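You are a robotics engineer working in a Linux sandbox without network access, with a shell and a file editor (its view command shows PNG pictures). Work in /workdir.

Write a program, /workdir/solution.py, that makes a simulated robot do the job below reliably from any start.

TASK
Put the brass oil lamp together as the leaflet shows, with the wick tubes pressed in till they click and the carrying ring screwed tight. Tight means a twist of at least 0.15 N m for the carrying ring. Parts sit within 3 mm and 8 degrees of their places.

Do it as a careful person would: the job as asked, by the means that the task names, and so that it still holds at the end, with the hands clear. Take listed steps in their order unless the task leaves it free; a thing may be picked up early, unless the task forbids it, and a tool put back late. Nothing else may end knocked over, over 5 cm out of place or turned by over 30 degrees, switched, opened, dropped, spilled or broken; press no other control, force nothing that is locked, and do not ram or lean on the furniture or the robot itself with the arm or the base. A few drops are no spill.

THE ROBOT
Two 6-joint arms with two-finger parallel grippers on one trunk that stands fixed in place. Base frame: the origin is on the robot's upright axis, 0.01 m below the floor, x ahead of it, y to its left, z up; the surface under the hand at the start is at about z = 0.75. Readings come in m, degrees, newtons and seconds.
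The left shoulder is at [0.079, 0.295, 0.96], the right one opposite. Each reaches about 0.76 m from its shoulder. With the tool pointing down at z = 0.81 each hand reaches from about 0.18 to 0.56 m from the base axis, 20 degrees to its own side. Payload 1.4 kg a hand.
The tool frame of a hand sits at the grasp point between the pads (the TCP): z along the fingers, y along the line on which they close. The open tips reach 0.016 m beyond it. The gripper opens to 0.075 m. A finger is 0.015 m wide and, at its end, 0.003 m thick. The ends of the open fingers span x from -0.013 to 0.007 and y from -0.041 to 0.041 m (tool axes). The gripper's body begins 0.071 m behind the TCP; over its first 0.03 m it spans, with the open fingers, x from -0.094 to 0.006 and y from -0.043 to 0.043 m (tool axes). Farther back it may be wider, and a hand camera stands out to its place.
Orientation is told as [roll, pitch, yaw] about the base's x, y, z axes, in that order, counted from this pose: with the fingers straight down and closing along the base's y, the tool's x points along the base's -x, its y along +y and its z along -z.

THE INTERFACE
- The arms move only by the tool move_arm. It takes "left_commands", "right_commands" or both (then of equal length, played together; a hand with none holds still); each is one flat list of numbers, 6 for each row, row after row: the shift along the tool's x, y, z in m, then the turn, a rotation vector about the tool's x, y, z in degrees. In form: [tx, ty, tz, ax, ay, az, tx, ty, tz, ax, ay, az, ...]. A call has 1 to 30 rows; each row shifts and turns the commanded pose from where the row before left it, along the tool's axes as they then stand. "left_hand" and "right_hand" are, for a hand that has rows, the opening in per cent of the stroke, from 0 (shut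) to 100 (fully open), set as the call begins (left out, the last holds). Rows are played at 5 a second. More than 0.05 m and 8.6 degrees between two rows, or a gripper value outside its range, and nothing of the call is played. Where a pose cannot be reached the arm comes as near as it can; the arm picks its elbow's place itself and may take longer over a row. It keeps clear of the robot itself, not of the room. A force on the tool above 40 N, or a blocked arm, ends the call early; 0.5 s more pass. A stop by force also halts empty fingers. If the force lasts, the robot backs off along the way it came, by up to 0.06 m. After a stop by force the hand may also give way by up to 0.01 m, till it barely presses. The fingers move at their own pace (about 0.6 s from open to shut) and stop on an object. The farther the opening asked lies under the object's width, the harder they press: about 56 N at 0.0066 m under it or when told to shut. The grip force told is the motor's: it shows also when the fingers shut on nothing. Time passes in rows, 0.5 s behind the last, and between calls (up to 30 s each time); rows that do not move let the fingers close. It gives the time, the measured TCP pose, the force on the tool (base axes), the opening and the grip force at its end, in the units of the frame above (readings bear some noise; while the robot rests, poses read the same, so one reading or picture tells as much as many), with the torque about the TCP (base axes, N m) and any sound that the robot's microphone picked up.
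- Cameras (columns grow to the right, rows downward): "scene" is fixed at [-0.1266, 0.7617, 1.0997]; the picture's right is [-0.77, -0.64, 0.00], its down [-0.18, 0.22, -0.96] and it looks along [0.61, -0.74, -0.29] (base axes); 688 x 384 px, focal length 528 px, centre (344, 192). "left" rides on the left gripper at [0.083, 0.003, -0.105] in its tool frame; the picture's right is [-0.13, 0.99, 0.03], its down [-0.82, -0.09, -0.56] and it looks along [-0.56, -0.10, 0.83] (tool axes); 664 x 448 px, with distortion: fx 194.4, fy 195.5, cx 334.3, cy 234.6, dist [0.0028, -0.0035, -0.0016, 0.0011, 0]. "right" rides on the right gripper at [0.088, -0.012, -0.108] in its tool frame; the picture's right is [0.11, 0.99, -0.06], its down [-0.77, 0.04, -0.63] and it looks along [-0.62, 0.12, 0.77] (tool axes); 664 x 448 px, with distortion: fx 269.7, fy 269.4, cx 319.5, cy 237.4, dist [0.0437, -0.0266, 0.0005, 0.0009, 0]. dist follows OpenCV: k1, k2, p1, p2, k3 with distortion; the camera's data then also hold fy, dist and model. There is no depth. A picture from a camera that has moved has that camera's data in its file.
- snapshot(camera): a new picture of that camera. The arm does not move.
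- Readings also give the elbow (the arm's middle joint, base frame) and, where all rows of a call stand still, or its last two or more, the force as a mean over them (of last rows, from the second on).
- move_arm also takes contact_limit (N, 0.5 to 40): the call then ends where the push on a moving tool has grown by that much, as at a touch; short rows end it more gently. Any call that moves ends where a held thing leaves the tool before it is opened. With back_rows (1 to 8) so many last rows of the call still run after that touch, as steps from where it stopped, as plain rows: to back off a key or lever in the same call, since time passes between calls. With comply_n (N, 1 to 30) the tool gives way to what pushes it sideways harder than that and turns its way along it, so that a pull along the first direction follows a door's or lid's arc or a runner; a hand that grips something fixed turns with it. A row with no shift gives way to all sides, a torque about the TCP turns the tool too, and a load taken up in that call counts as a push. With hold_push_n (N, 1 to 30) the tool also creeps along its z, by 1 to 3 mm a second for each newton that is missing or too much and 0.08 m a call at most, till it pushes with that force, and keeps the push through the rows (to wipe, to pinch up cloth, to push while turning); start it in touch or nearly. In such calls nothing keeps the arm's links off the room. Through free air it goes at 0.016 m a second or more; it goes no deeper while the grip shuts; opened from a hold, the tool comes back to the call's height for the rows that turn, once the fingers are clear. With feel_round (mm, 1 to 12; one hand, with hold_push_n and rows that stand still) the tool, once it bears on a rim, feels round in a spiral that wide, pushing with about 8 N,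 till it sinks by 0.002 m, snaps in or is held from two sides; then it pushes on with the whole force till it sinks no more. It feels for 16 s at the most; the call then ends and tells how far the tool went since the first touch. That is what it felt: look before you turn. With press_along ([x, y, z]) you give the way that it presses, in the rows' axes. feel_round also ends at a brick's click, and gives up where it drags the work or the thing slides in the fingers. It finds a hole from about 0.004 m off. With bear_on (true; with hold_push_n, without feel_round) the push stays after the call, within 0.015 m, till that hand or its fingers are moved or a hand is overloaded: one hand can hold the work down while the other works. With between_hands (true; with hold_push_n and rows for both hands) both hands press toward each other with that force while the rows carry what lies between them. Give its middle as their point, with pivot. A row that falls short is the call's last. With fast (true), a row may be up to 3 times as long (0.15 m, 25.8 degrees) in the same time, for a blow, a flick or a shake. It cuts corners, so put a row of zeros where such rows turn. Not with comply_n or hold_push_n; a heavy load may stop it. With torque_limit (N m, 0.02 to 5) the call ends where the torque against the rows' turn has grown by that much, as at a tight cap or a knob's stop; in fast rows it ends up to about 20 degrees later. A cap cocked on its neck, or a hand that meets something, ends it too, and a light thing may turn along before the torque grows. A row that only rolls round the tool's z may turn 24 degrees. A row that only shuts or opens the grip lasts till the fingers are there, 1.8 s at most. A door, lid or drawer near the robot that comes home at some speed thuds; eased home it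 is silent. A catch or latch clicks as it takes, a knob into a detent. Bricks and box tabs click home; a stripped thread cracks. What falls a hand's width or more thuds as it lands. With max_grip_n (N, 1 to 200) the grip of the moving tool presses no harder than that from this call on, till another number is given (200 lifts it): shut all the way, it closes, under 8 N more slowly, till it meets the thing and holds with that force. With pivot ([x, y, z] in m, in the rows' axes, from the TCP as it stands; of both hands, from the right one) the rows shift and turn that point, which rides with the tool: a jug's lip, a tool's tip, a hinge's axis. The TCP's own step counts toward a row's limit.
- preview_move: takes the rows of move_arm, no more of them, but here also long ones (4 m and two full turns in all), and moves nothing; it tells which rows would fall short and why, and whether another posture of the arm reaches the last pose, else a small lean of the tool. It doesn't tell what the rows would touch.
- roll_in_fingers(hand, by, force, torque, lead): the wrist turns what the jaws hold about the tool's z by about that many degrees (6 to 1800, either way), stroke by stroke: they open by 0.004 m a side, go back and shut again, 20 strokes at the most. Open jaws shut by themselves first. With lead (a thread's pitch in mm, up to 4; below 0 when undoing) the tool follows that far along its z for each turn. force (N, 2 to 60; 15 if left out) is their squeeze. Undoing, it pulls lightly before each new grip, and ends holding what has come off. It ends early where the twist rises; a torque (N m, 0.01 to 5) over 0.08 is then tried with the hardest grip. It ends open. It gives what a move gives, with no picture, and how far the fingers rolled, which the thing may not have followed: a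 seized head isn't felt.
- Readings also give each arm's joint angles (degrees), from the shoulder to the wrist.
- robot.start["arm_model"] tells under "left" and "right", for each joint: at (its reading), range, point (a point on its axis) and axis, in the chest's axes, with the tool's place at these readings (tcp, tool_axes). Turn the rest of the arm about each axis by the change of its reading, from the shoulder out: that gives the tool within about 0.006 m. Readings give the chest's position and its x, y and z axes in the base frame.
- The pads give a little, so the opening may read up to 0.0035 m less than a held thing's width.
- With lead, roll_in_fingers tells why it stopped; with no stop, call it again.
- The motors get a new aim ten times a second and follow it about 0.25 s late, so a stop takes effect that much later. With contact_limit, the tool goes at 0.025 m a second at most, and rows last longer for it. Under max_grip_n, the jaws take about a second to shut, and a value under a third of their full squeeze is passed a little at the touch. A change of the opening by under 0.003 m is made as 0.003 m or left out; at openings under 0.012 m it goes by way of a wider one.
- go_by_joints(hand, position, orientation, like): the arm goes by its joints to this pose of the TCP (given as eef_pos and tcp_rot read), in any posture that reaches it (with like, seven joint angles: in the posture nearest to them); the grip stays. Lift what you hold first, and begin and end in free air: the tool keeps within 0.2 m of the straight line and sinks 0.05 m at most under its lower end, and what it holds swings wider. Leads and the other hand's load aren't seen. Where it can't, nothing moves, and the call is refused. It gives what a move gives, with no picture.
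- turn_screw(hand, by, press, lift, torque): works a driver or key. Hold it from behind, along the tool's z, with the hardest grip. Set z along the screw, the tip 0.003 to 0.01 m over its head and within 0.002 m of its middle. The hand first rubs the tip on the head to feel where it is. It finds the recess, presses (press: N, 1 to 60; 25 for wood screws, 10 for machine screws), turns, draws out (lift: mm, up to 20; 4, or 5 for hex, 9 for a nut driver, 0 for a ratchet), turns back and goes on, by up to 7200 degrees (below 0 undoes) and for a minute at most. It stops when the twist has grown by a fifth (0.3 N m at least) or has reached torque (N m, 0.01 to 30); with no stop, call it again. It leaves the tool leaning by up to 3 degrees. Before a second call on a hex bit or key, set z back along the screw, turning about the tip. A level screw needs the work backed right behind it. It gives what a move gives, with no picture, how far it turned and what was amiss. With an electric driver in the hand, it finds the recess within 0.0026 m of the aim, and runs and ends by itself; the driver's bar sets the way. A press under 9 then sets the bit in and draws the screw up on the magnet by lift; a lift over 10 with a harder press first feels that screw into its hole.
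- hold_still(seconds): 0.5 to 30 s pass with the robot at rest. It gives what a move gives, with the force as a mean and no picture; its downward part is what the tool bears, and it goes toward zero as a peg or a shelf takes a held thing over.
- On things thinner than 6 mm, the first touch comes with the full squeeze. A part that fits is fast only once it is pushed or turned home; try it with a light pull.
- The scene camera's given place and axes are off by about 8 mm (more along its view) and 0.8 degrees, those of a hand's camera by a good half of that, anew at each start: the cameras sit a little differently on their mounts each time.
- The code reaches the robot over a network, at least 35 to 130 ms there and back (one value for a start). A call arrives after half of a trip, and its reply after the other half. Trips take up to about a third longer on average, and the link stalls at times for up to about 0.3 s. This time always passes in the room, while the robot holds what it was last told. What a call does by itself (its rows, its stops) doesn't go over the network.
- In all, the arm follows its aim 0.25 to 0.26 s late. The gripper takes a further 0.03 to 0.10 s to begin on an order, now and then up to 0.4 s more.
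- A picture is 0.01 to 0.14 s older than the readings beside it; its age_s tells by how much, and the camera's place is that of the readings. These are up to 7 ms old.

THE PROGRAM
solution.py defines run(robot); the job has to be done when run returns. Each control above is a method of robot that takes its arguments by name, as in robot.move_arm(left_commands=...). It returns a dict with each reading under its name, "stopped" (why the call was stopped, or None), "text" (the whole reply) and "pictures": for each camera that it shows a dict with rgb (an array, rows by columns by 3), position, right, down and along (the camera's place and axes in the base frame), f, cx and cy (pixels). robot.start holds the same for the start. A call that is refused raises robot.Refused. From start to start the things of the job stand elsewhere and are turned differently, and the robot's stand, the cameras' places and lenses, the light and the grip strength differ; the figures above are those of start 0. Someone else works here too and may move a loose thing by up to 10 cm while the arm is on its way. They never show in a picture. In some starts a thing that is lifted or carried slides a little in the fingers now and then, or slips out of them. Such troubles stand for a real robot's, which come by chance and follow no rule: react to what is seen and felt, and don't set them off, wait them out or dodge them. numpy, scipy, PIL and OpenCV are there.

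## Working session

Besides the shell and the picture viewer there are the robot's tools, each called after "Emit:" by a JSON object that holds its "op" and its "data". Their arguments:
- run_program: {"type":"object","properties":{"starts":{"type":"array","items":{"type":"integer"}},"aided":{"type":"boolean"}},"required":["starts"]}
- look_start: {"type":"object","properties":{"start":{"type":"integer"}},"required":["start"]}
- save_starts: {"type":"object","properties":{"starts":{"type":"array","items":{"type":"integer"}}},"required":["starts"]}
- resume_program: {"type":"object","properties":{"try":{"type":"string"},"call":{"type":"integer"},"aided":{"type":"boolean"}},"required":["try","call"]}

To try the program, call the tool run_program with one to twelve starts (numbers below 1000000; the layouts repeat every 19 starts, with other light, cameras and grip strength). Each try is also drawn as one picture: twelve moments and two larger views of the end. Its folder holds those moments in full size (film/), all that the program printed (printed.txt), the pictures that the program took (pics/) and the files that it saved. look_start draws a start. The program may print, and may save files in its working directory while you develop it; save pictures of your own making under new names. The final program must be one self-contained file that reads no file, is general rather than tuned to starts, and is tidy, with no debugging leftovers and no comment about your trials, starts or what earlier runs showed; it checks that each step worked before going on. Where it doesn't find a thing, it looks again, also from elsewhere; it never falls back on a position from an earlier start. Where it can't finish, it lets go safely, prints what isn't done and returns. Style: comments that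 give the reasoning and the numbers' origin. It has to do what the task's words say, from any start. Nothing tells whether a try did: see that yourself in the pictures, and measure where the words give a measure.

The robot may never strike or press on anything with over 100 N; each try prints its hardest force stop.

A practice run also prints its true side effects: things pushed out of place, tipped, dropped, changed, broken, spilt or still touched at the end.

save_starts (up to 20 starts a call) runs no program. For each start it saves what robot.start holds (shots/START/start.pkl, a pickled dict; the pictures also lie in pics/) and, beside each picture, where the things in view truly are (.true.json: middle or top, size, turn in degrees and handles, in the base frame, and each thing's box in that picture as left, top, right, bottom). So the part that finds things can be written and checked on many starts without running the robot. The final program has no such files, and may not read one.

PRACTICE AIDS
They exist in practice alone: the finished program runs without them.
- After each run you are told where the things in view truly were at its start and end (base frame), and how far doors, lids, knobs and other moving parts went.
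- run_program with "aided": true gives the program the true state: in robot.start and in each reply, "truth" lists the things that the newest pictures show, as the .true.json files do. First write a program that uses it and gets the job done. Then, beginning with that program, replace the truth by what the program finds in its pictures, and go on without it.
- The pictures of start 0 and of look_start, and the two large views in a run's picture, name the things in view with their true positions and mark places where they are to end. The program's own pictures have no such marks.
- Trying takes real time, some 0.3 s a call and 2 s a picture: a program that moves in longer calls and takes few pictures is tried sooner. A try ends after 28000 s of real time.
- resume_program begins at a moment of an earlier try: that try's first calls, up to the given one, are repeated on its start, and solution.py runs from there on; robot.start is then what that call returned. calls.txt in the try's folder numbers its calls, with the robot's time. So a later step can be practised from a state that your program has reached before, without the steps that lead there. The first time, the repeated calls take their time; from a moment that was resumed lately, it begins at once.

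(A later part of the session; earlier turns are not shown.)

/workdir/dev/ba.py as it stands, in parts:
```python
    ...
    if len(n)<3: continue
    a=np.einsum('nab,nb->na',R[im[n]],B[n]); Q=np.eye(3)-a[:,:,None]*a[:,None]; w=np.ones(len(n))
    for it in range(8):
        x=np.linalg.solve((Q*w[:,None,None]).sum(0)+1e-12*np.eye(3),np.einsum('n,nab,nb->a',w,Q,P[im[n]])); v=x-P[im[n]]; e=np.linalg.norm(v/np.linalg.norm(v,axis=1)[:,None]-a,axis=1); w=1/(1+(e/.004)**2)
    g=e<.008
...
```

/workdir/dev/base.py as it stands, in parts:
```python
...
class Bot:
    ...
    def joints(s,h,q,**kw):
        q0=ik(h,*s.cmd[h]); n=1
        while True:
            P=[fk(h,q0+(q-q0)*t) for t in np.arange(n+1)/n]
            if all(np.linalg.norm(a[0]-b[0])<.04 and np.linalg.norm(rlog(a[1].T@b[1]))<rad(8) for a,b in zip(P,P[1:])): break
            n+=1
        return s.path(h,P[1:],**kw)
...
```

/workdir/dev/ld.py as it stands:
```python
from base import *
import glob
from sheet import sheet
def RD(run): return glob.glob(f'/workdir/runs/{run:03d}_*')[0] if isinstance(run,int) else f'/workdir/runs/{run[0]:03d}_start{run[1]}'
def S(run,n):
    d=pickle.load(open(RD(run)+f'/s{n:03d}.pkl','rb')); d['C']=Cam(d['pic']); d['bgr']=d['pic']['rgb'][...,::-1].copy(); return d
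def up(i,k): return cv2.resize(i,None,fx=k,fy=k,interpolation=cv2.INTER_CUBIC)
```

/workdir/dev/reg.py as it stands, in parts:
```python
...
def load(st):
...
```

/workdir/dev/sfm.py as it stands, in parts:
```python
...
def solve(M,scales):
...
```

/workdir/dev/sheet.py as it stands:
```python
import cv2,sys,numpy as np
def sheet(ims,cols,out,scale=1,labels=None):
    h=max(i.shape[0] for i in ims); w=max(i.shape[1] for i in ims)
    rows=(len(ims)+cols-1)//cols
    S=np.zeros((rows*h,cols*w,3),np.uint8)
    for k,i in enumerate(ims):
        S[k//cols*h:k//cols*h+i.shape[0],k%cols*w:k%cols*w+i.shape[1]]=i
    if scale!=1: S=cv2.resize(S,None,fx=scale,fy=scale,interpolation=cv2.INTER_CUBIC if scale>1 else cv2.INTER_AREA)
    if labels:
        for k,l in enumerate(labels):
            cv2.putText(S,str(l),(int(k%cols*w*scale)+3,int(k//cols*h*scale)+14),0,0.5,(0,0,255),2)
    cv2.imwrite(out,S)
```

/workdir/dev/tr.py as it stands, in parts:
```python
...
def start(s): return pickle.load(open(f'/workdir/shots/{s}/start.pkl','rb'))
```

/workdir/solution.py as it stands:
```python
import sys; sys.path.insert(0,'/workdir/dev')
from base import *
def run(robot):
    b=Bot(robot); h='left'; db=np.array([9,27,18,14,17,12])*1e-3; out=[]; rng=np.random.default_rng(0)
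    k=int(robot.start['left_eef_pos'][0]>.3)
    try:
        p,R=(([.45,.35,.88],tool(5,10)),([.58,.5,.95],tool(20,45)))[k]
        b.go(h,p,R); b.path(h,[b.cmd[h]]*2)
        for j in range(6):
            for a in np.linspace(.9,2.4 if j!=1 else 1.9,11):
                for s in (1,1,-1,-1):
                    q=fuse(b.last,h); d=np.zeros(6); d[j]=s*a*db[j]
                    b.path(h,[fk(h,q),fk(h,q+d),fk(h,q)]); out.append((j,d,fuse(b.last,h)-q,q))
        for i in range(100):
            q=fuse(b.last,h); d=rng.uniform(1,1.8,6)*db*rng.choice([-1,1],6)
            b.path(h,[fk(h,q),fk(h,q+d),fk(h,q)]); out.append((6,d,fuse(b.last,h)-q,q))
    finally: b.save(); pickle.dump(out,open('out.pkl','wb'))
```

View /workdir/tmp/a.png

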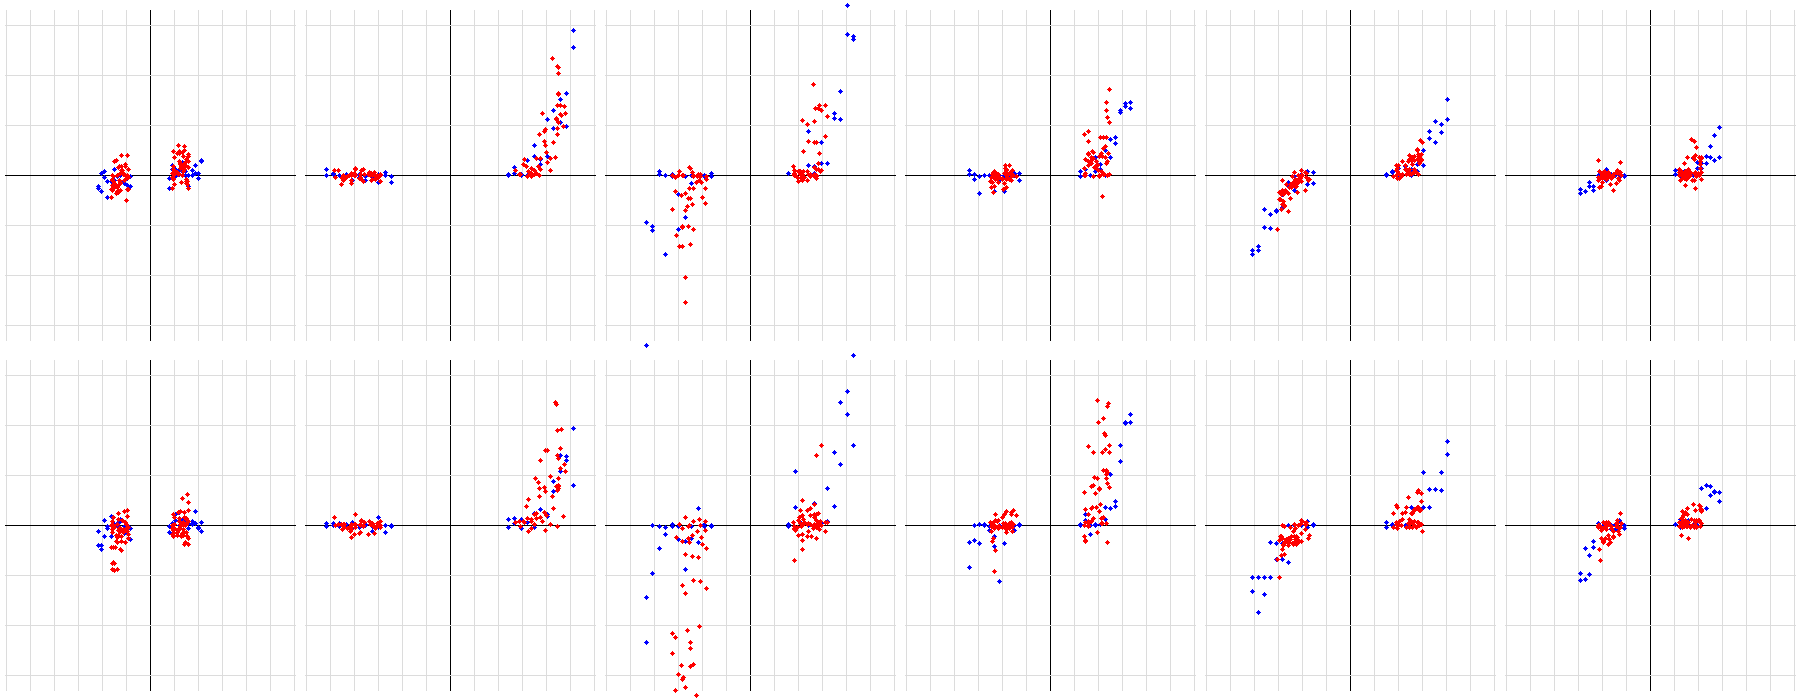

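```bash
cd /workdir; mkdir -p src
cat > src/10_geometry.py <<'E'
import itertools

import cv2
import numpy as np
from scipy import ndimage, sparse
from scipy.spatial import cKDTree
from scipy.spatial.transform import Rotation

rad, deg, norm = np.radians, np.degrees, np.linalg.norm
X, Y, Z = np.eye(3)


class Failed(Exception):
    """A step did not work; the text says why."""


# ---------------------------------------------------------------- geometry

def unit(v):
    return np.asarray(v, float) / np.maximum(norm(v, axis=-1, keepdims=True), 1e-12)


def rot(vector):
    return cv2.Rodrigues(np.asarray(vector, float))[0]


def rotvec(R):
    return Rotation.from_matrix(R).as_rotvec()


def pose(p=(0, 0, 0), R=None):
    T = np.eye(4)
    T[:3, 3] = p
    if R is not None:
        T[:3, :3] = R
    return T


def inv(T):
    return pose(-T[:3, 3] @ T[:3, :3], T[:3, :3].T)


def apply(T, points):
    return np.asarray(points, float) @ T[:3, :3].T + T[:3, 3]


def shifted(T, shift):
    return pose(T[:3, 3] + shift, T[:3, :3])


def nudged(T, step):
    """T after a shift step[:3] and a turn step[3:] about its own origin."""
    return pose(T[:3, 3] + step[:3], rot(step[3:]) @ T[:3, :3])


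def step_between(A, B):
    """The step with which nudged() takes A to B."""
    return np.r_[B[:3, 3] - A[:3, 3], rotvec(B[:3, :3] @ A[:3, :3].T)]


def turned(T, vector, about):
    R = rot(vector)
    return pose(about - R @ about, R) @ T


def swing(a, b):
    """The shortest turn that takes direction a to direction b."""
    axis = np.cross(a, b)
    if norm(axis) < 1e-9:
        axis = 1e-12 * np.cross(a, X + 0.3 * Y)
    return rot(axis / norm(axis) * np.arctan2(norm(axis), np.dot(a, b)))


def heading(angle):
    return np.stack([np.cos(angle), np.sin(angle), 0 * np.asarray(angle)], -1)


def azimuth(v):
    return np.arctan2(v[..., 1], v[..., 0])


def wrap(angle, period=2 * np.pi):
    return (angle + period / 2) % period - period / 2


def cross(a, b):
    """np.cross without its overhead, for the inner loops."""
    return a[..., [1, 2, 0]] * b[..., [2, 0, 1]] - a[..., [2, 0, 1]] * b[..., [1, 2, 0]]
E
cat > src/20_kinematics.py <<'E'
# -------------------------------------------------------------- kinematics

DOWN = np.diag([-1.0, 1.0, -1.0])   # the tool's axes at orientation [0, 0, 0]
MOVING = [0, 1, 3, 4, 5, 6]         # the third of the seven joints is locked
STROKE = 0.075

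# How the true arm differs from its readings: (usual value, spread) in rad, m
# and N m. The calibration finds this robot's own values.
ERRORS = {
    "zero": ([0] * 6, [.012, .012, .012, .05, .04, .05]),
    "mount": ([0] * 6, [.004] * 3 + [.006] * 3),
    "flex": ([0, .0007, .0003, .0055, .013, 0], [0, .0002, .0005, .001, .002, 0]),
    "play": ([.0028, .0011, .0005, .0009, .0015, .0012], [.0003] * 6),
    "flop": ([0, 0, 0, .0018, .0007, 0], [0, 0, 0, .0003, .0003, 0]),
    "base": ([0] * 6, [.001] * 3 + [.003, .003, 0]),
}
ERROR_MEAN, ERROR_SPREAD = (np.array([e[k] for e in ERRORS.values()], float) for k in (0, 1))


def tool_axes(toward, lean, roll=0.0):
    """Fingers leaning from straight down toward an azimuth, the camera behind and below."""
    return rot(Z * toward) @ rot(-Y * lean) @ DOWN @ rot(Z * roll)


class Kinematics:
    """One arm's geometry, as read and as it truly is. Lengths are those of its arm_model."""

    UPPER, FORE, CRANK, WRIST, TOOL, ASIDE = 0.264, 0.245, 0.06, 0.074, 0.1663, 0.044
    FLANGE = np.array([[0, 0, 1.0], [0, 1, 0], [-1, 0, 0]])

    def __init__(self, name, start):
        model = start["arm_model"][name]
        self.name = name
        self.sign = np.sign(model["axis"][0][2])
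        self.root = np.r_[model["point"][0][:2], 0] + np.round(start["chest position"], 3)
        self.low, self.high = rad(model["range"])[MOVING].T
        self.errors = ERROR_MEAN.copy()
        self.mount = inv(self.read_pose(start)) @ picture_pose(start["pictures"][name])

    def read_pose(self, reply):
        R = Rotation.from_euler("xyz", reply[self.name + "_tcp_rot"], degrees=True).as_matrix()
        return pose(reply[self.name + "_eef_pos"], R @ DOWN)

    def read_joints(self, reply):
        """The joint readings (told to 0.1 degrees) sharpened by the tool's (to 0.1 mm)."""
        q = rad(reply[self.name + "_joint angles"])[MOVING]
        weight = 1 / np.repeat([1e-4, 7e-4], 3) ** 2
        J = self.jacobian(q)
        miss = step_between(self.forward(q), self.read_pose(reply))
        return q + np.linalg.solve(J.T * weight @ J + np.eye(6) / 5.5e-4 ** 2, J.T @ (weight * miss))

    def chain(self, q):
        """A point on each joint's axis, these axes, and the tool's pose."""
        s = self.sign
        R1 = rot(Z * s * q[0])
        R2 = R1 @ rot(Y * q[1])
        R3 = R2 @ rot(Y * (q[2] - np.pi / 2))
        R4 = R3 @ rot(Y * q[3])
        R5 = R4 @ rot(Z * s * (np.pi / 2 - q[4]))
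        R6 = R5 @ rot(X * s * q[5])
        points = np.cumsum([self.root, 0.02 * R1[:, 0], self.UPPER * R2[:, 2],
                            R3 @ (self.FORE, 0, self.CRANK), self.WRIST * R4[:, 0], 0 * X], 0)
        axes = np.array([s * Z, R1[:, 1], R1[:, 1], R1[:, 1], -s * R4[:, 2], s * R5[:, 0]])
        return points, axes, pose(points[5] + R6 @ (self.TOOL, 0, -self.ASIDE), R6 @ self.FLANGE)

    def forward(self, q):
        return self.chain(q)[2]

    def jacobian(self, q, point=None):
        points, axes, T = self.chain(q)
        return np.vstack([cross(axes, (T[:3, 3] if point is None else point) - points).T, axes.T])

    def inverse(self, T):
        """Joint angles (elbow up) for a pose as read; None beyond the arm's length."""
        s = self.sign
        wrist = apply(T, (-self.ASIDE, 0, -self.TOOL)) - self.root
        turn = azimuth(wrist)
        R = rot(-Z * turn) @ T[:3, :3]
        dip, side = np.arctan2(-R[2, 2], R[0, 2]), np.arcsin(min(1, max(-1, R[1, 2])))
        out = np.hypot(*wrist[:2]) - 0.02 - self.WRIST * np.cos(dip)
        up = wrist[2] + self.WRIST * np.sin(dip)
        fore = np.hypot(self.FORE, self.CRANK)
        c = (out ** 2 + up ** 2 - self.UPPER ** 2 - fore ** 2) / (2 * self.UPPER * fore)
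        if abs(c) > 1:
            return None
        bend = np.arccos(c)
        q2 = np.arctan2(out, up) - np.arctan2(fore * np.sin(bend), self.UPPER + fore * c)
        q3 = bend + np.arctan2(self.CRANK, self.FORE)
        roll = (rot(Y * dip) @ rot(Z * side)).T @ R @ self.FLANGE.T
        return np.array([s * turn, q2, q3, dip - q2 - q3 + np.pi / 2, np.pi / 2 - s * side,
                         s * np.arctan2(roll[2, 1], roll[1, 1])])

    def gravity(self, q):
        """The joints' torques from the links' weights (kg, typical of an arm of this size)."""
        points, axes, T = self.chain(q)
        masses = np.array([1.47, 0.98, 0.47, 0.4, 0.6])
        centres = np.array([(points[1] + points[2]) / 2, (points[2] + points[3]) / 2,
                            0.2 * points[3] + 0.8 * points[4],
                            points[4] + 0.035 * T[:3, 2], points[4] + 0.075 * T[:3, 2]])
        levers = cross(axes[:, None], centres[None] - points[:, None])[..., 2]
        return -9.81 * np.triu(levers, -1) @ masses

    def true_pose(self, q, slack=0.0):
        """Where the tool is at readings q. slack (-1 to 1) is each gear's place in its play."""
        zero, _, flex, play, flop, base = self.errors
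        torque = self.gravity(q)
        T = self.forward(q + zero + flex * torque + flop * np.tanh(torque / 0.02) - play * slack)
        return shifted(turned(T, base[3:], self.root), base[:3])

    def camera_mount(self):
        return nudged(self.mount, self.errors[1])

    def camera_model(self, q, slack):
        """The camera's true pose, and its derivatives by the errors and by the joints."""
        tool = self.true_pose(q, slack)
        T = tool @ self.camera_mount()
        J = self.jacobian(q + self.errors[0], T[:3, 3])
        torque = self.gravity(q)
        base = np.eye(6)
        base[:3, 3:] = cross(np.eye(3), T[:3, 3] - self.root).T
        by_errors = np.hstack([J, np.kron(np.eye(2), tool[:3, :3]), J * torque, -J * slack,
                               J * np.tanh(torque / 0.02), base])
        return T, by_errors, J

    def joints_for(self, T, margin=rad(3)):
        """The readings at which the tool is truly at T, or None.

        The margin leaves room for commands that lead the joints by their friction; the
        elbow stays 10 degrees short of straight (14), where it would lose its way."""
        zero, _, flex, _, flop, base = self.errors
        q = self.inverse(turned(shifted(T, -base[:3]), -base[3:], self.root))
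        if q is None:
            return None
        torque = self.gravity(q - zero)
        q = q - zero - flex * torque - flop * np.tanh(torque / 0.02)
        inside = np.all(q > self.low + margin) and np.all(q < self.high - margin) and q[2] > rad(21) + margin
        return q if inside else None
E
cat > src/30_view.py <<'E'
# ---------------------------------------------------------------- pictures

def picture_pose(picture):
    u, _, v = np.linalg.svd(np.array([picture[k] for k in ("right", "down", "along")], float).T)
    return pose(picture["position"], u @ v)


def gripper_hulls(opening):
    """The fingers and the body as convex lumps, in tool axes (measured in pictures)."""
    finger = np.array([[.007, 0, .016], [-.002, 0, .016], [.007, .003, .016], [-.002, .003, .016],
                       [.007, 0, -.075], [-.094, 0, -.075], [.007, .035, -.075], [-.06, .035, -.075]])
    finger[:, 1] += opening / 2
    body = np.array(list(itertools.product((-.094, .006), (-.048, .048), (-.071, -.1))))
    return [finger, finger * (1, -1, 1), body]


class View:
    """One picture and the true pose T of its camera (x right, y down, z along)."""

    def __init__(self, picture, arm=None, q=None, slack=None, opening=STROKE):
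        self.rgb = np.ascontiguousarray(picture["rgb"], np.uint8)
        self.focal = np.array([picture["f"], picture.get("fy", picture["f"])], float)
        self.centre = np.array([picture["cx"], picture["cy"]]) - 0.5   # told from the pixels' corner
        self.dist = np.array(picture.get("dist", np.zeros(5)), float)
        self.size = np.array(self.rgb.shape[1::-1])
        self.arm, self.q, self.slack, self.opening = arm, q, slack, opening
        self.T = arm.camera_model(q, slack)[0] if arm else picture_pose(picture)
        self.bearings = self.descriptors = self.blur = None

    @property
    def place(self):
        return self.T[:3, 3]

    @property
    def tool(self):
        return self.T @ inv(self.arm.camera_mount())

    def pixels(self, local):
        """Pixels of points in the camera's axes. What is behind it lands far outside."""
        n = local[..., :2] / np.maximum(local[..., 2:], 1e-4)
        k1, k2, p1, p2, _ = self.dist
        inner = n / np.maximum(1, norm(n, axis=-1, keepdims=True) / self.corner())
        x, y = inner[..., 0], inner[..., 1]
        r2 = x * x + y * y
        skew = np.stack([2 * p1 * x * y + p2 * (r2 + 2 * x * x), p1 * (r2 + 2 * y * y) + 2 * p2 * x * y], -1)
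        return (n * (1 + k1 * r2 + k2 * r2 * r2)[..., None] + skew) * self.focal + self.centre

    def corner(self):
        """The distortion's formula holds out to the picture's corners only."""
        return 0.55 * np.hypot(*self.size) / self.focal[0]

    def project(self, points):
        return self.pixels((np.asarray(points, float) - self.place) @ self.T[:3, :3])

    def inside(self, pixels, margin=2):
        return np.all((pixels >= margin) & (pixels <= self.size - 1 - margin), -1)

    def local_rays(self, pixels):
        local = np.ones(np.shape(pixels)[:-1] + (3,))
        local[..., :2] = (pixels - self.centre) / self.focal
        for _ in range(8):
            local[..., :2] += (pixels - self.pixels(local)) / self.focal
        return unit(local)

    def rays(self, pixels):
        return self.local_rays(pixels) @ self.T[:3, :3].T

    def at_height(self, pixels, z):
        rays = self.rays(pixels)
        return self.place + rays * (z - self.place[2]) / np.minimum(rays[..., 2:], -1e-3)

    def own_hand(self, grow):
        """Which pixels the camera's own gripper hides."""
        mask = np.zeros(self.rgb.shape[:2], np.uint8)
        if self.arm:
            for hull in gripper_hulls(self.opening):
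                corners = self.pixels(apply(inv(self.arm.camera_mount()), hull))
                cv2.fillConvexPoly(mask, cv2.convexHull(np.int32(corners.round())), 1)
        return cv2.dilate(mask, np.ones((2 * grow + 1,) * 2, np.uint8)) > 0

    def find_features(self):
        sift = cv2.SIFT_create(900, contrastThreshold=0.015, enable_precise_upscale=True)
        points, found = sift.detectAndCompute(self.rgb, np.uint8(~self.own_hand(8)))
        found = np.zeros((0, 128), np.float32) if found is None else found
        self.descriptors = np.sqrt(found / np.maximum(found.sum(1, keepdims=True), 1))
        self.bearings = self.local_rays(np.reshape([p.pt for p in points], (-1, 2)))
        # A feature is placed to a quarter of a pixel plus a twentieth of its size.
        self.blur = np.array([0.25 + 0.05 * p.size for p in points]) / self.focal[0]
E
cat > src/35_calibration.py <<'E'
# ------------------------------------------------------------- calibration
# The readings are degrees off, but the room stands still: the errors are those
# with which the same features, seen from many postures, fall on the same spots.

def match_pair(a, b, tolerance, ratio):
    """Indices of features of two views that look alike and whose rays nearly meet."""
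    likeness = a.descriptors @ b.descriptors.T
    i, j = np.nonzero(likeness > 0.86)
    ra, rb = a.bearings[i] @ a.T[:3, :3].T, b.bearings[j] @ b.T[:3, :3].T
    line = unit(b.place - a.place)
    na, nb = cross(line, ra), cross(line, rb)
    miss = np.abs((na * rb).sum(1)) / np.sqrt((na ** 2 + nb ** 2).sum(1) / 2)
    parallax = np.arccos(np.clip(rb @ line, -1, 1)) - np.arccos(np.clip(ra @ line, -1, 1))
    keep = (miss < tolerance) & ((na * nb).sum(1) > 0) & (parallax > -tolerance) & ((ra * rb).sum(1) > 0.7)
    i, j = i[keep], j[keep]
    distance = np.sqrt(2 - 2 * np.minimum(likeness[i, j], 1))
    keep = np.ones(len(i), bool)
    for index in (i, j):   # tiles repeat: a match has to beat its rivals on both sides
        best, rival = np.full((2, max(likeness.shape)), 0.55)
        np.minimum.at(best, index, distance)
        np.minimum.at(rival, index, np.where(distance > best[index], distance, 1))
        keep &= distance < ratio * rival[index]
    return i[keep], j[keep]


def rows_to_sparse(values, columns, width):
    rows = np.repeat(np.arange(len(values)), values.shape[1])
    return sparse.csr_matrix((values.ravel(), (rows, columns.ravel())), shape=(len(values), width))


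def sighting_terms(places, axes, points, bearings):
    """Misses of points against their bearings, with derivatives by point and camera pose."""
    offset = points - places
    local = np.einsum("...ab,...a->...b", axes, offset)
    seen = local[:, :2] / local[:, 2:]
    by_local = np.concatenate([np.tile(np.eye(2), (len(seen), 1, 1)), -seen[..., None]], 2)
    by_point = by_local / local[:, 2, None, None] @ np.swapaxes(axes, -1, -2)
    by_pose = np.concatenate([-by_point, cross(by_point, offset[:, None])], 2)
    return seen - bearings[:, :2] / bearings[:, 2:], by_point, by_pose


class Landmarks:
    """Features of the room with their places, from which a hand's camera tells its pose."""

    # What the error model leaves unexplained in each joint (rad).
    LEFT_OVER = np.array([.0012, .0006, .0006, .0007, .0009, .0008])

    def __init__(self, views, rough):
        self.views = views
        self.arms = list(dict.fromkeys(v.arm for v in views))
        self.extra = np.zeros((len(views), 6))
        for view in views:
            if view.bearings is None:
                view.find_features()
        self.first = np.cumsum([0] + [len(v.blur) for v in views])
        self.owner = np.repeat(np.arange(len(views)), np.diff(self.first))
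        self.bearings = np.vstack([v.bearings for v in views])
        self.blur = np.concatenate([v.blur for v in views])
        if rough:   # two cameras, each up to 6 degrees off
            self.fit_pairs(self.match(0.14, 0.72), np.geomspace(0.08, 0.006, 20))
        pairs = self.match(0.02, 0.8)
        misses = self.fit_pairs(pairs, [0.01, 0.01] + [0.005] * 4)
        self.triangulate(pairs[np.abs(misses) < 0.005])
        self.adjust_bundle()
        self.descriptors = np.vstack([v.descriptors for v in views])[self.feature]

    def poses(self, features):
        T = np.array([v.T for v in self.views])[self.owner[features]]
        return T[:, :3, 3], T[:, :3, :3]

    def rays(self, features):
        places, axes = self.poses(features)
        return places, np.einsum("nab,nb->na", axes, self.bearings[features])

    def match(self, tolerance, ratio):
        pairs = [np.zeros((0, 2), int)]
        for (m, a), (n, b) in itertools.combinations(enumerate(self.views), 2):
            if 0.02 < norm(a.place - b.place) < 0.45:
                i, j = match_pair(a, b, tolerance, ratio)
                if len(i) >= 6:
                    pairs.append(np.c_[self.first[m] + i, self.first[n] + j])
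        pairs = np.vstack(pairs)
        if len(pairs) < 200:
            raise Failed("too few features in the pictures to calibrate the arms")
        return pairs

    def improve(self, hessian, gradient):
        """A Gauss-Newton step on the arms' errors, from the cost's derivatives by the views' poses."""
        count, spread = len(self.views), ERROR_SPREAD.ravel()
        shared = len(spread) * len(self.arms)
        D = np.zeros((count, 6, shared + 6 * count))
        for k, view in enumerate(self.views):
            _, by_errors, J = view.arm.camera_model(view.q + self.extra[k], view.slack)
            at = len(spread) * self.arms.index(view.arm)
            D[k, :, at:at + len(spread)] = by_errors * spread
            D[k, :, shared + 6 * k:shared + 6 * k + 6] = J * self.LEFT_OVER
        D = D.reshape(6 * count, -1)
        now = np.r_[np.ravel([(a.errors - ERROR_MEAN) / np.maximum(ERROR_SPREAD, 1e-9) for a in self.arms]),
                    np.ravel(self.extra / self.LEFT_OVER)]
        step = -np.linalg.solve(D.T @ hessian @ D + np.eye(len(now)), D.T @ gradient + now)
        for arm, change in zip(self.arms, step[:shared].reshape((-1,) + ERROR_SPREAD.shape)):
            arm.errors = arm.errors + change * ERROR_SPREAD
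        self.extra += step[shared:].reshape(-1, 6) * self.LEFT_OVER
        for view, extra in zip(self.views, self.extra):
            view.T = view.arm.camera_model(view.q + extra, view.slack)[0]
        return D @ step

    def fit_pairs(self, pairs, scales):
        """Makes the rays of matched features meet, heeding ever fewer that miss widely."""
        columns = (6 * self.owner[pairs][..., None] + np.arange(6)).reshape(-1, 12)
        for scale in scales:
            (pa, a), (pb, b) = self.rays(pairs[:, 0]), self.rays(pairs[:, 1])
            line = pb - pa
            size = np.sqrt((cross(line, a) ** 2 + cross(line, b) ** 2).sum(1, keepdims=True) / 2)
            miss = (cross(a, b) * line).sum(1, keepdims=True) / size
            by_line = cross(a, b) / size - miss * line / (line ** 2).sum(1, keepdims=True)
            weight = 1 / (1 + (miss / scale) ** 2) / scale
            J = np.c_[-by_line, cross(a, cross(b, line)) / size, by_line, cross(b, cross(line, a)) / size]
            J = rows_to_sparse(J * weight, columns, 6 * len(self.views))
            self.improve((J.T @ J).toarray(), J.T @ (miss * weight)[:, 0])
        return miss[:, 0]

    def triangulate(self, pairs):
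        links = sparse.csr_matrix((np.ones(len(pairs)), pairs.T), shape=(len(self.owner),) * 2)
        links = (links + links.T).tocsr()
        degree = np.diff(links.indptr)
        places, rays = self.rays(np.arange(len(degree)))
        free, points, tracks = degree > 0, [], []
        for seed in np.argsort(-degree)[:np.sum(degree > 1)]:
            if not free[seed]:
                continue
            track = links[seed].indices
            track = np.union1d(track, links[track].indices)
            track = track[free[track]]
            across = np.eye(3) - rays[track, :, None] * rays[track, None]
            miss = np.zeros(len(track))
            for _ in range(6):
                weighted = across / (1 + (miss / 0.004) ** 2)[:, None, None]
                point = np.linalg.solve(weighted.sum(0) + 1e-10 * np.eye(3),
                                        np.einsum("nab,nb->a", weighted, places[track]))
                miss = norm(unit(point - places[track]) - rays[track], axis=1)
            track = track[miss < 0.008]
            if len(track) >= 3 and (rays[track] @ rays[track].T).min() < 0.99:
                free[track] = False
                points.append(point)
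                tracks.append(track)
        if len(points) < 50:
            raise Failed("too few features in the pictures to calibrate the arms")
        self.points, self.feature = np.array(points), np.concatenate(tracks)
        self.point_of = np.repeat(np.arange(len(tracks)), [len(t) for t in tracks])

    def adjust_bundle(self):
        blur = self.blur[self.feature]
        pose_columns = np.repeat(6 * self.owner[self.feature, None] + np.arange(6), 2, 0)
        point_columns = np.repeat(3 * self.point_of[:, None] + np.arange(3), 2, 0)
        count = len(self.points)
        for _ in range(6):
            miss, by_point, by_pose = sighting_terms(*self.poses(self.feature), self.points[self.point_of],
                                                     self.bearings[self.feature])
            weight = 1 / np.sqrt(blur ** 2 + (miss ** 2).sum(1) / 2)[:, None]
            by_point, by_pose, miss = by_point * weight[..., None], by_pose * weight[..., None], miss * weight
            A = rows_to_sparse(by_pose.reshape(-1, 6), pose_columns, 6 * len(self.views))
            B = rows_to_sparse(by_point.reshape(-1, 3), point_columns, 3 * count)
            blocks = np.tile(10 * np.eye(3), (count, 1, 1))
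            np.add.at(blocks, self.point_of, np.swapaxes(by_point, 1, 2) @ by_point)
            self.doubt = np.linalg.inv(blocks)
            doubt = sparse.bsr_matrix((self.doubt, np.arange(count), np.arange(count + 1)))
            mixed, pull = A.T @ B, B.T @ miss.ravel()
            step = self.improve((A.T @ A - mixed @ doubt @ mixed.T).toarray(),
                                A.T @ miss.ravel() - mixed @ (doubt @ pull))
            self.points -= (doubt @ (pull + mixed.T @ step)).reshape(-1, 3)

    def locate(self, view):
        """Corrects a new view's pose by the landmarks; returns the correction of each joint."""
        view.find_features()
        expected = unit(apply(inv(view.T), self.points))[self.point_of]
        near = cKDTree(expected).sparse_distance_matrix(cKDTree(view.bearings), 0.025, output_type="ndarray")
        likeness = (self.descriptors[near["i"]] * view.descriptors[near["j"]]).sum(1)
        near = near[np.argsort(-likeness)[:np.sum(likeness > 0.9)]]
        near = near[np.unique(near["j"], return_index=True)[1]]
        index, feature = self.point_of[near["i"]], near["j"]
        extra = np.zeros(6)
        for slackness in (8, 4, 2, 1.5, 1.5, 1.5) if len(index) >= 10 else ():
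            T, _, J = view.arm.camera_model(view.q + extra, view.slack)
            miss, by_point, by_pose = sighting_terms(T[:3, 3], T[:3, :3], self.points[index], view.bearings[feature])
            variance = view.blur[feature] ** 2 + np.einsum("nia,nab,nib->n", by_point, self.doubt[index], by_point)
            weight = 1 / np.sqrt(variance) / (1 + (miss ** 2).sum(1) / variance / slackness ** 2)
            A = (by_pose * weight[:, None, None]).reshape(-1, 6) @ J
            prior = 1 / (1.5 * self.LEFT_OVER) ** 2
            extra -= np.linalg.solve(A.T @ A + np.diag(prior), A.T @ (miss * weight[:, None]).ravel() + prior * extra)
        view.T = view.arm.camera_model(view.q + extra, view.slack)[0]
        view.support = len(index)
        return extra
E
cat > dev/mod.py <<'E'
"""Loads src/*.py into one module, as the built solution would be."""
import glob, sys, types, os
os.environ.setdefault('OPENBLAS_NUM_THREADS','1')
m=types.ModuleType('sol'); sys.modules['sol']=m
for f in sorted(glob.glob('/workdir/src/*.py')): exec(compile(open(f).read(),f,'exec'),m.__dict__)
m.np.set_printoptions(precision=4,suppress=True,linewidth=170); m.cv2.setNumThreads(1)
E
cat > dev/t_cal.py <<'E'
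import mod; from sol import *; import sol, pickle, sys, time, tr
from ld import RD
def views5(st):
    s0=tr.start(st); K={h:Kinematics(h,s0) for h in('left','right')}; V=[]; prev={h:K[h].read_joints(s0) for h in K}
    for n in range(2,92):
        d=pickle.load(open(RD((5,st))+f'/s{n:03d}.pkl','rb')); a=K[d['cam']]; q=a.read_joints(d['last']); V.append(View(d['pic'],a,q,np.clip((q-prev[a.name])/.01,-1,1))); prev[a.name]=q
    return K,V
if __name__=='__main__':
  for st in (0,2,13):
    K,V=views5(st); k=int(sys.argv[1]); t=time.time(); use=V[::k]; L=Landmarks(use,True); print(st,len(use),'t',time.time()-t,len(L.points),'extra',L.extra.std(0)*1e3)
    for a in K.values(): print('  ',' | '.join(' '.join('%.1f'%x for x in r) for r in a.errors*1e3))
    if k>1:
        E=[];t=time.time()
        for v in V:
            if v not in use: T=v.tool; e=L.locate(v); E.append(np.r_[step_between(T,v.tool)*1e3,v.support])
        E=np.array(E); print('   held out rms',np.sqrt((E[:,:6]**2).mean(0)),'support',np.percentile(E[:,6],[10,50]),(time.time()-t)/len(E))
E
cd dev; python3 t_cal.py 1 > ../tmp/o1 & python3 t_cal.py 3; wait; cat ../tmp/o1
```

```text
0 30 t 4.486540079116821 776 extra [1.1236 0.2178 0.1961 0.2516 0.5182 0.3241]
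   -15.9 0.5 9.3 39.5 0.4 47.3 | -1.3 -1.8 -3.0 -2.9 1.6 -0.6 | 0.0 0.6 0.2 5.8 13.3 0.0 | 2.6 1.0 0.5 0.9 1.7 1.1 | 0.0 0.0 0.0 1.8 0.8 0.0 | 0.4 -0.2 -0.2 2.2 2.3 0.0
   16.3 6.1 -4.0 5.8 -1.7 -22.6 | -1.0 1.8 -0.6 7.1 -7.1 -1.3 | 0.0 0.7 0.5 5.8 13.3 0.0 | 2.7 1.2 0.6 0.9 1.6 1.1 | 0.0 0.0 0.0 1.9 0.5 0.0 | -0.4 0.2 0.2 -1.4 -2.3 0.0
   held out rms [ 7.7146  5.5601  2.1658 15.8921 37.0681 50.9251] support [0. 6.] 0.08535806735356649
2 30 t 4.478013038635254 807 extra [0.9765 0.2817 0.2351 0.2902 0.424  0.3382]
   -27.2 3.5 3.9 34.3 -4.8 48.8 | -2.0 -0.3 -1.7 1.1 2.3 -0.4 | 0.0 0.8 0.3 6.0 11.5 0.0 | 2.8 1.1 0.4 1.0 1.6 1.1 | 0.0 0.0 0.0 1.9 0.6 0.0 | 0.5 1.6 -0.0 2.9 -2.0 0.0
   17.1 0.5 -3.3 -32.0 -37.4 -41.6 | -4.4 2.4 -2.6 -0.5 -1.0 -1.9 | 0.0 0.7 0.4 5.3 13.5 0.0 | 2.6 1.0 0.4 0.7 1.5 1.1 | 0.0 0.0 0.0 1.8 0.6 0.0 | -0.5 -1.6 0.0 -2.7 2.0 0.0
   held out rms [ 7.7061 10.3881  3.5527 27.0016 38.9579 67.8981] support [0. 3.] 0.08079710006713867
13 30 t 4.150146722793579 764 extra [1.2693 0.2463 0.1846 0.2532 0.6441 0.4105]
   29.3 6.8 1.1 6.8 36.0 -42.8 | -6.2 -0.8 3.9 -0.6 1.1 -0.2 | 0.0 0.7 0.4 5.6 12.0 0.0 | 2.6 1.2 0.5 0.9 1.7 1.1 | 0.0 0.0 0.0 1.9 0.6 0.0 | -0.5 -1.8 0.5 -1.7 -4.3 0.0
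   -12.9 5.5 -4.5 61.0 19.1 -14.8 | -1.6 -1.7 -5.2 -1.6 0.9 0.5 | 0.0 0.5 0.2 5.8 14.5 0.0 | 2.8 1.0 0.4 1.0 1.5 1.1 | 0.0 0.0 0.0 1.8 0.7 0.0 | 0.5 1.8 -0.5 -1.1 4.3 0.0
   held out rms [ 8.3852  7.837   4.3436 37.1437 43.6752 45.4758] support [0. 5.] 0.06541689236958821
0 90 t 22.443232774734497 2925 extra [1.0042 0.3373 0.2635 0.4242 0.6499 0.3402]
   -16.5 -2.5 11.8 37.8 0.9 48.4 | -1.2 -1.7 -3.2 -3.5 2.1 0.2 | 0.0 0.7 0.2 5.7 13.0 0.0 | 2.9 1.3 0.5 1.0 1.7 1.0 | 0.0 0.0 0.0 1.7 0.6 0.0 | 0.4 -0.0 -0.6 3.5 3.0 0.0
   17.4 7.5 2.4 0.2 -2.8 -22.4 | -0.9 1.7 -1.0 7.4 -6.7 -1.0 | 0.0 0.7 0.3 5.8 13.0 0.0 | 3.1 1.0 0.6 1.0 1.5 1.2 | 0.0 0.0 0.0 1.9 0.5 0.0 | -0.4 0.0 0.6 -0.3 -3.0 0.0
2 90 t 21.819480657577515 3096 extra [0.7993 0.4159 0.2855 0.5308 0.643  0.4005]
   -25.3 4.9 2.4 33.3 -3.5 52.0 | -2.0 0.0 -1.6 0.8 2.7 1.4 | 0.0 0.8 0.3 6.3 12.4 0.0 | 3.1 1.2 0.5 1.1 1.6 1.1 | 0.0 0.0 0.0 1.5 0.5 0.0 | 0.5 2.0 -0.4 3.8 -2.0 0.0
   16.4 -0.2 0.2 -36.5 -38.1 -43.7 | -4.3 2.7 -2.1 -0.1 -0.5 0.6 | 0.0 0.7 0.5 5.5 12.8 0.0 | 2.6 0.9 0.4 0.8 1.6 1.2 | 0.0 0.0 0.0 1.7 0.6 0.0 | -0.5 -2.0 0.4 -1.5 2.0 0.0
13 90 t 19.19762682914734 2812 extra [1.4052 0.5154 0.5164 0.7613 0.6952 0.4116]
   30.4 6.0 4.7 4.6 36.7 -43.8 | -6.1 -1.1 3.8 -0.8 1.8 -2.0 | 0.0 0.8 0.2 4.9 13.1 0.0 | 2.8 1.0 0.5 0.7 1.6 1.0 | 0.0 0.0 0.0 1.8 0.5 0.0 | -0.5 -2.2 0.7 -2.5 -4.7 0.0
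   -14.7 1.0 -1.9 61.9 19.4 -12.0 | -1.2 -2.2 -5.6 -1.5 0.6 -2.5 | 0.0 0.8 0.1 7.0 14.2 0.0 | 3.0 1.3 0.5 1.0 1.4 1.3 | 0.0 0.0 0.0 1.8 0.6 0.0 | 0.5 2.2 -0.7 -1.2 4.7 0.0
```

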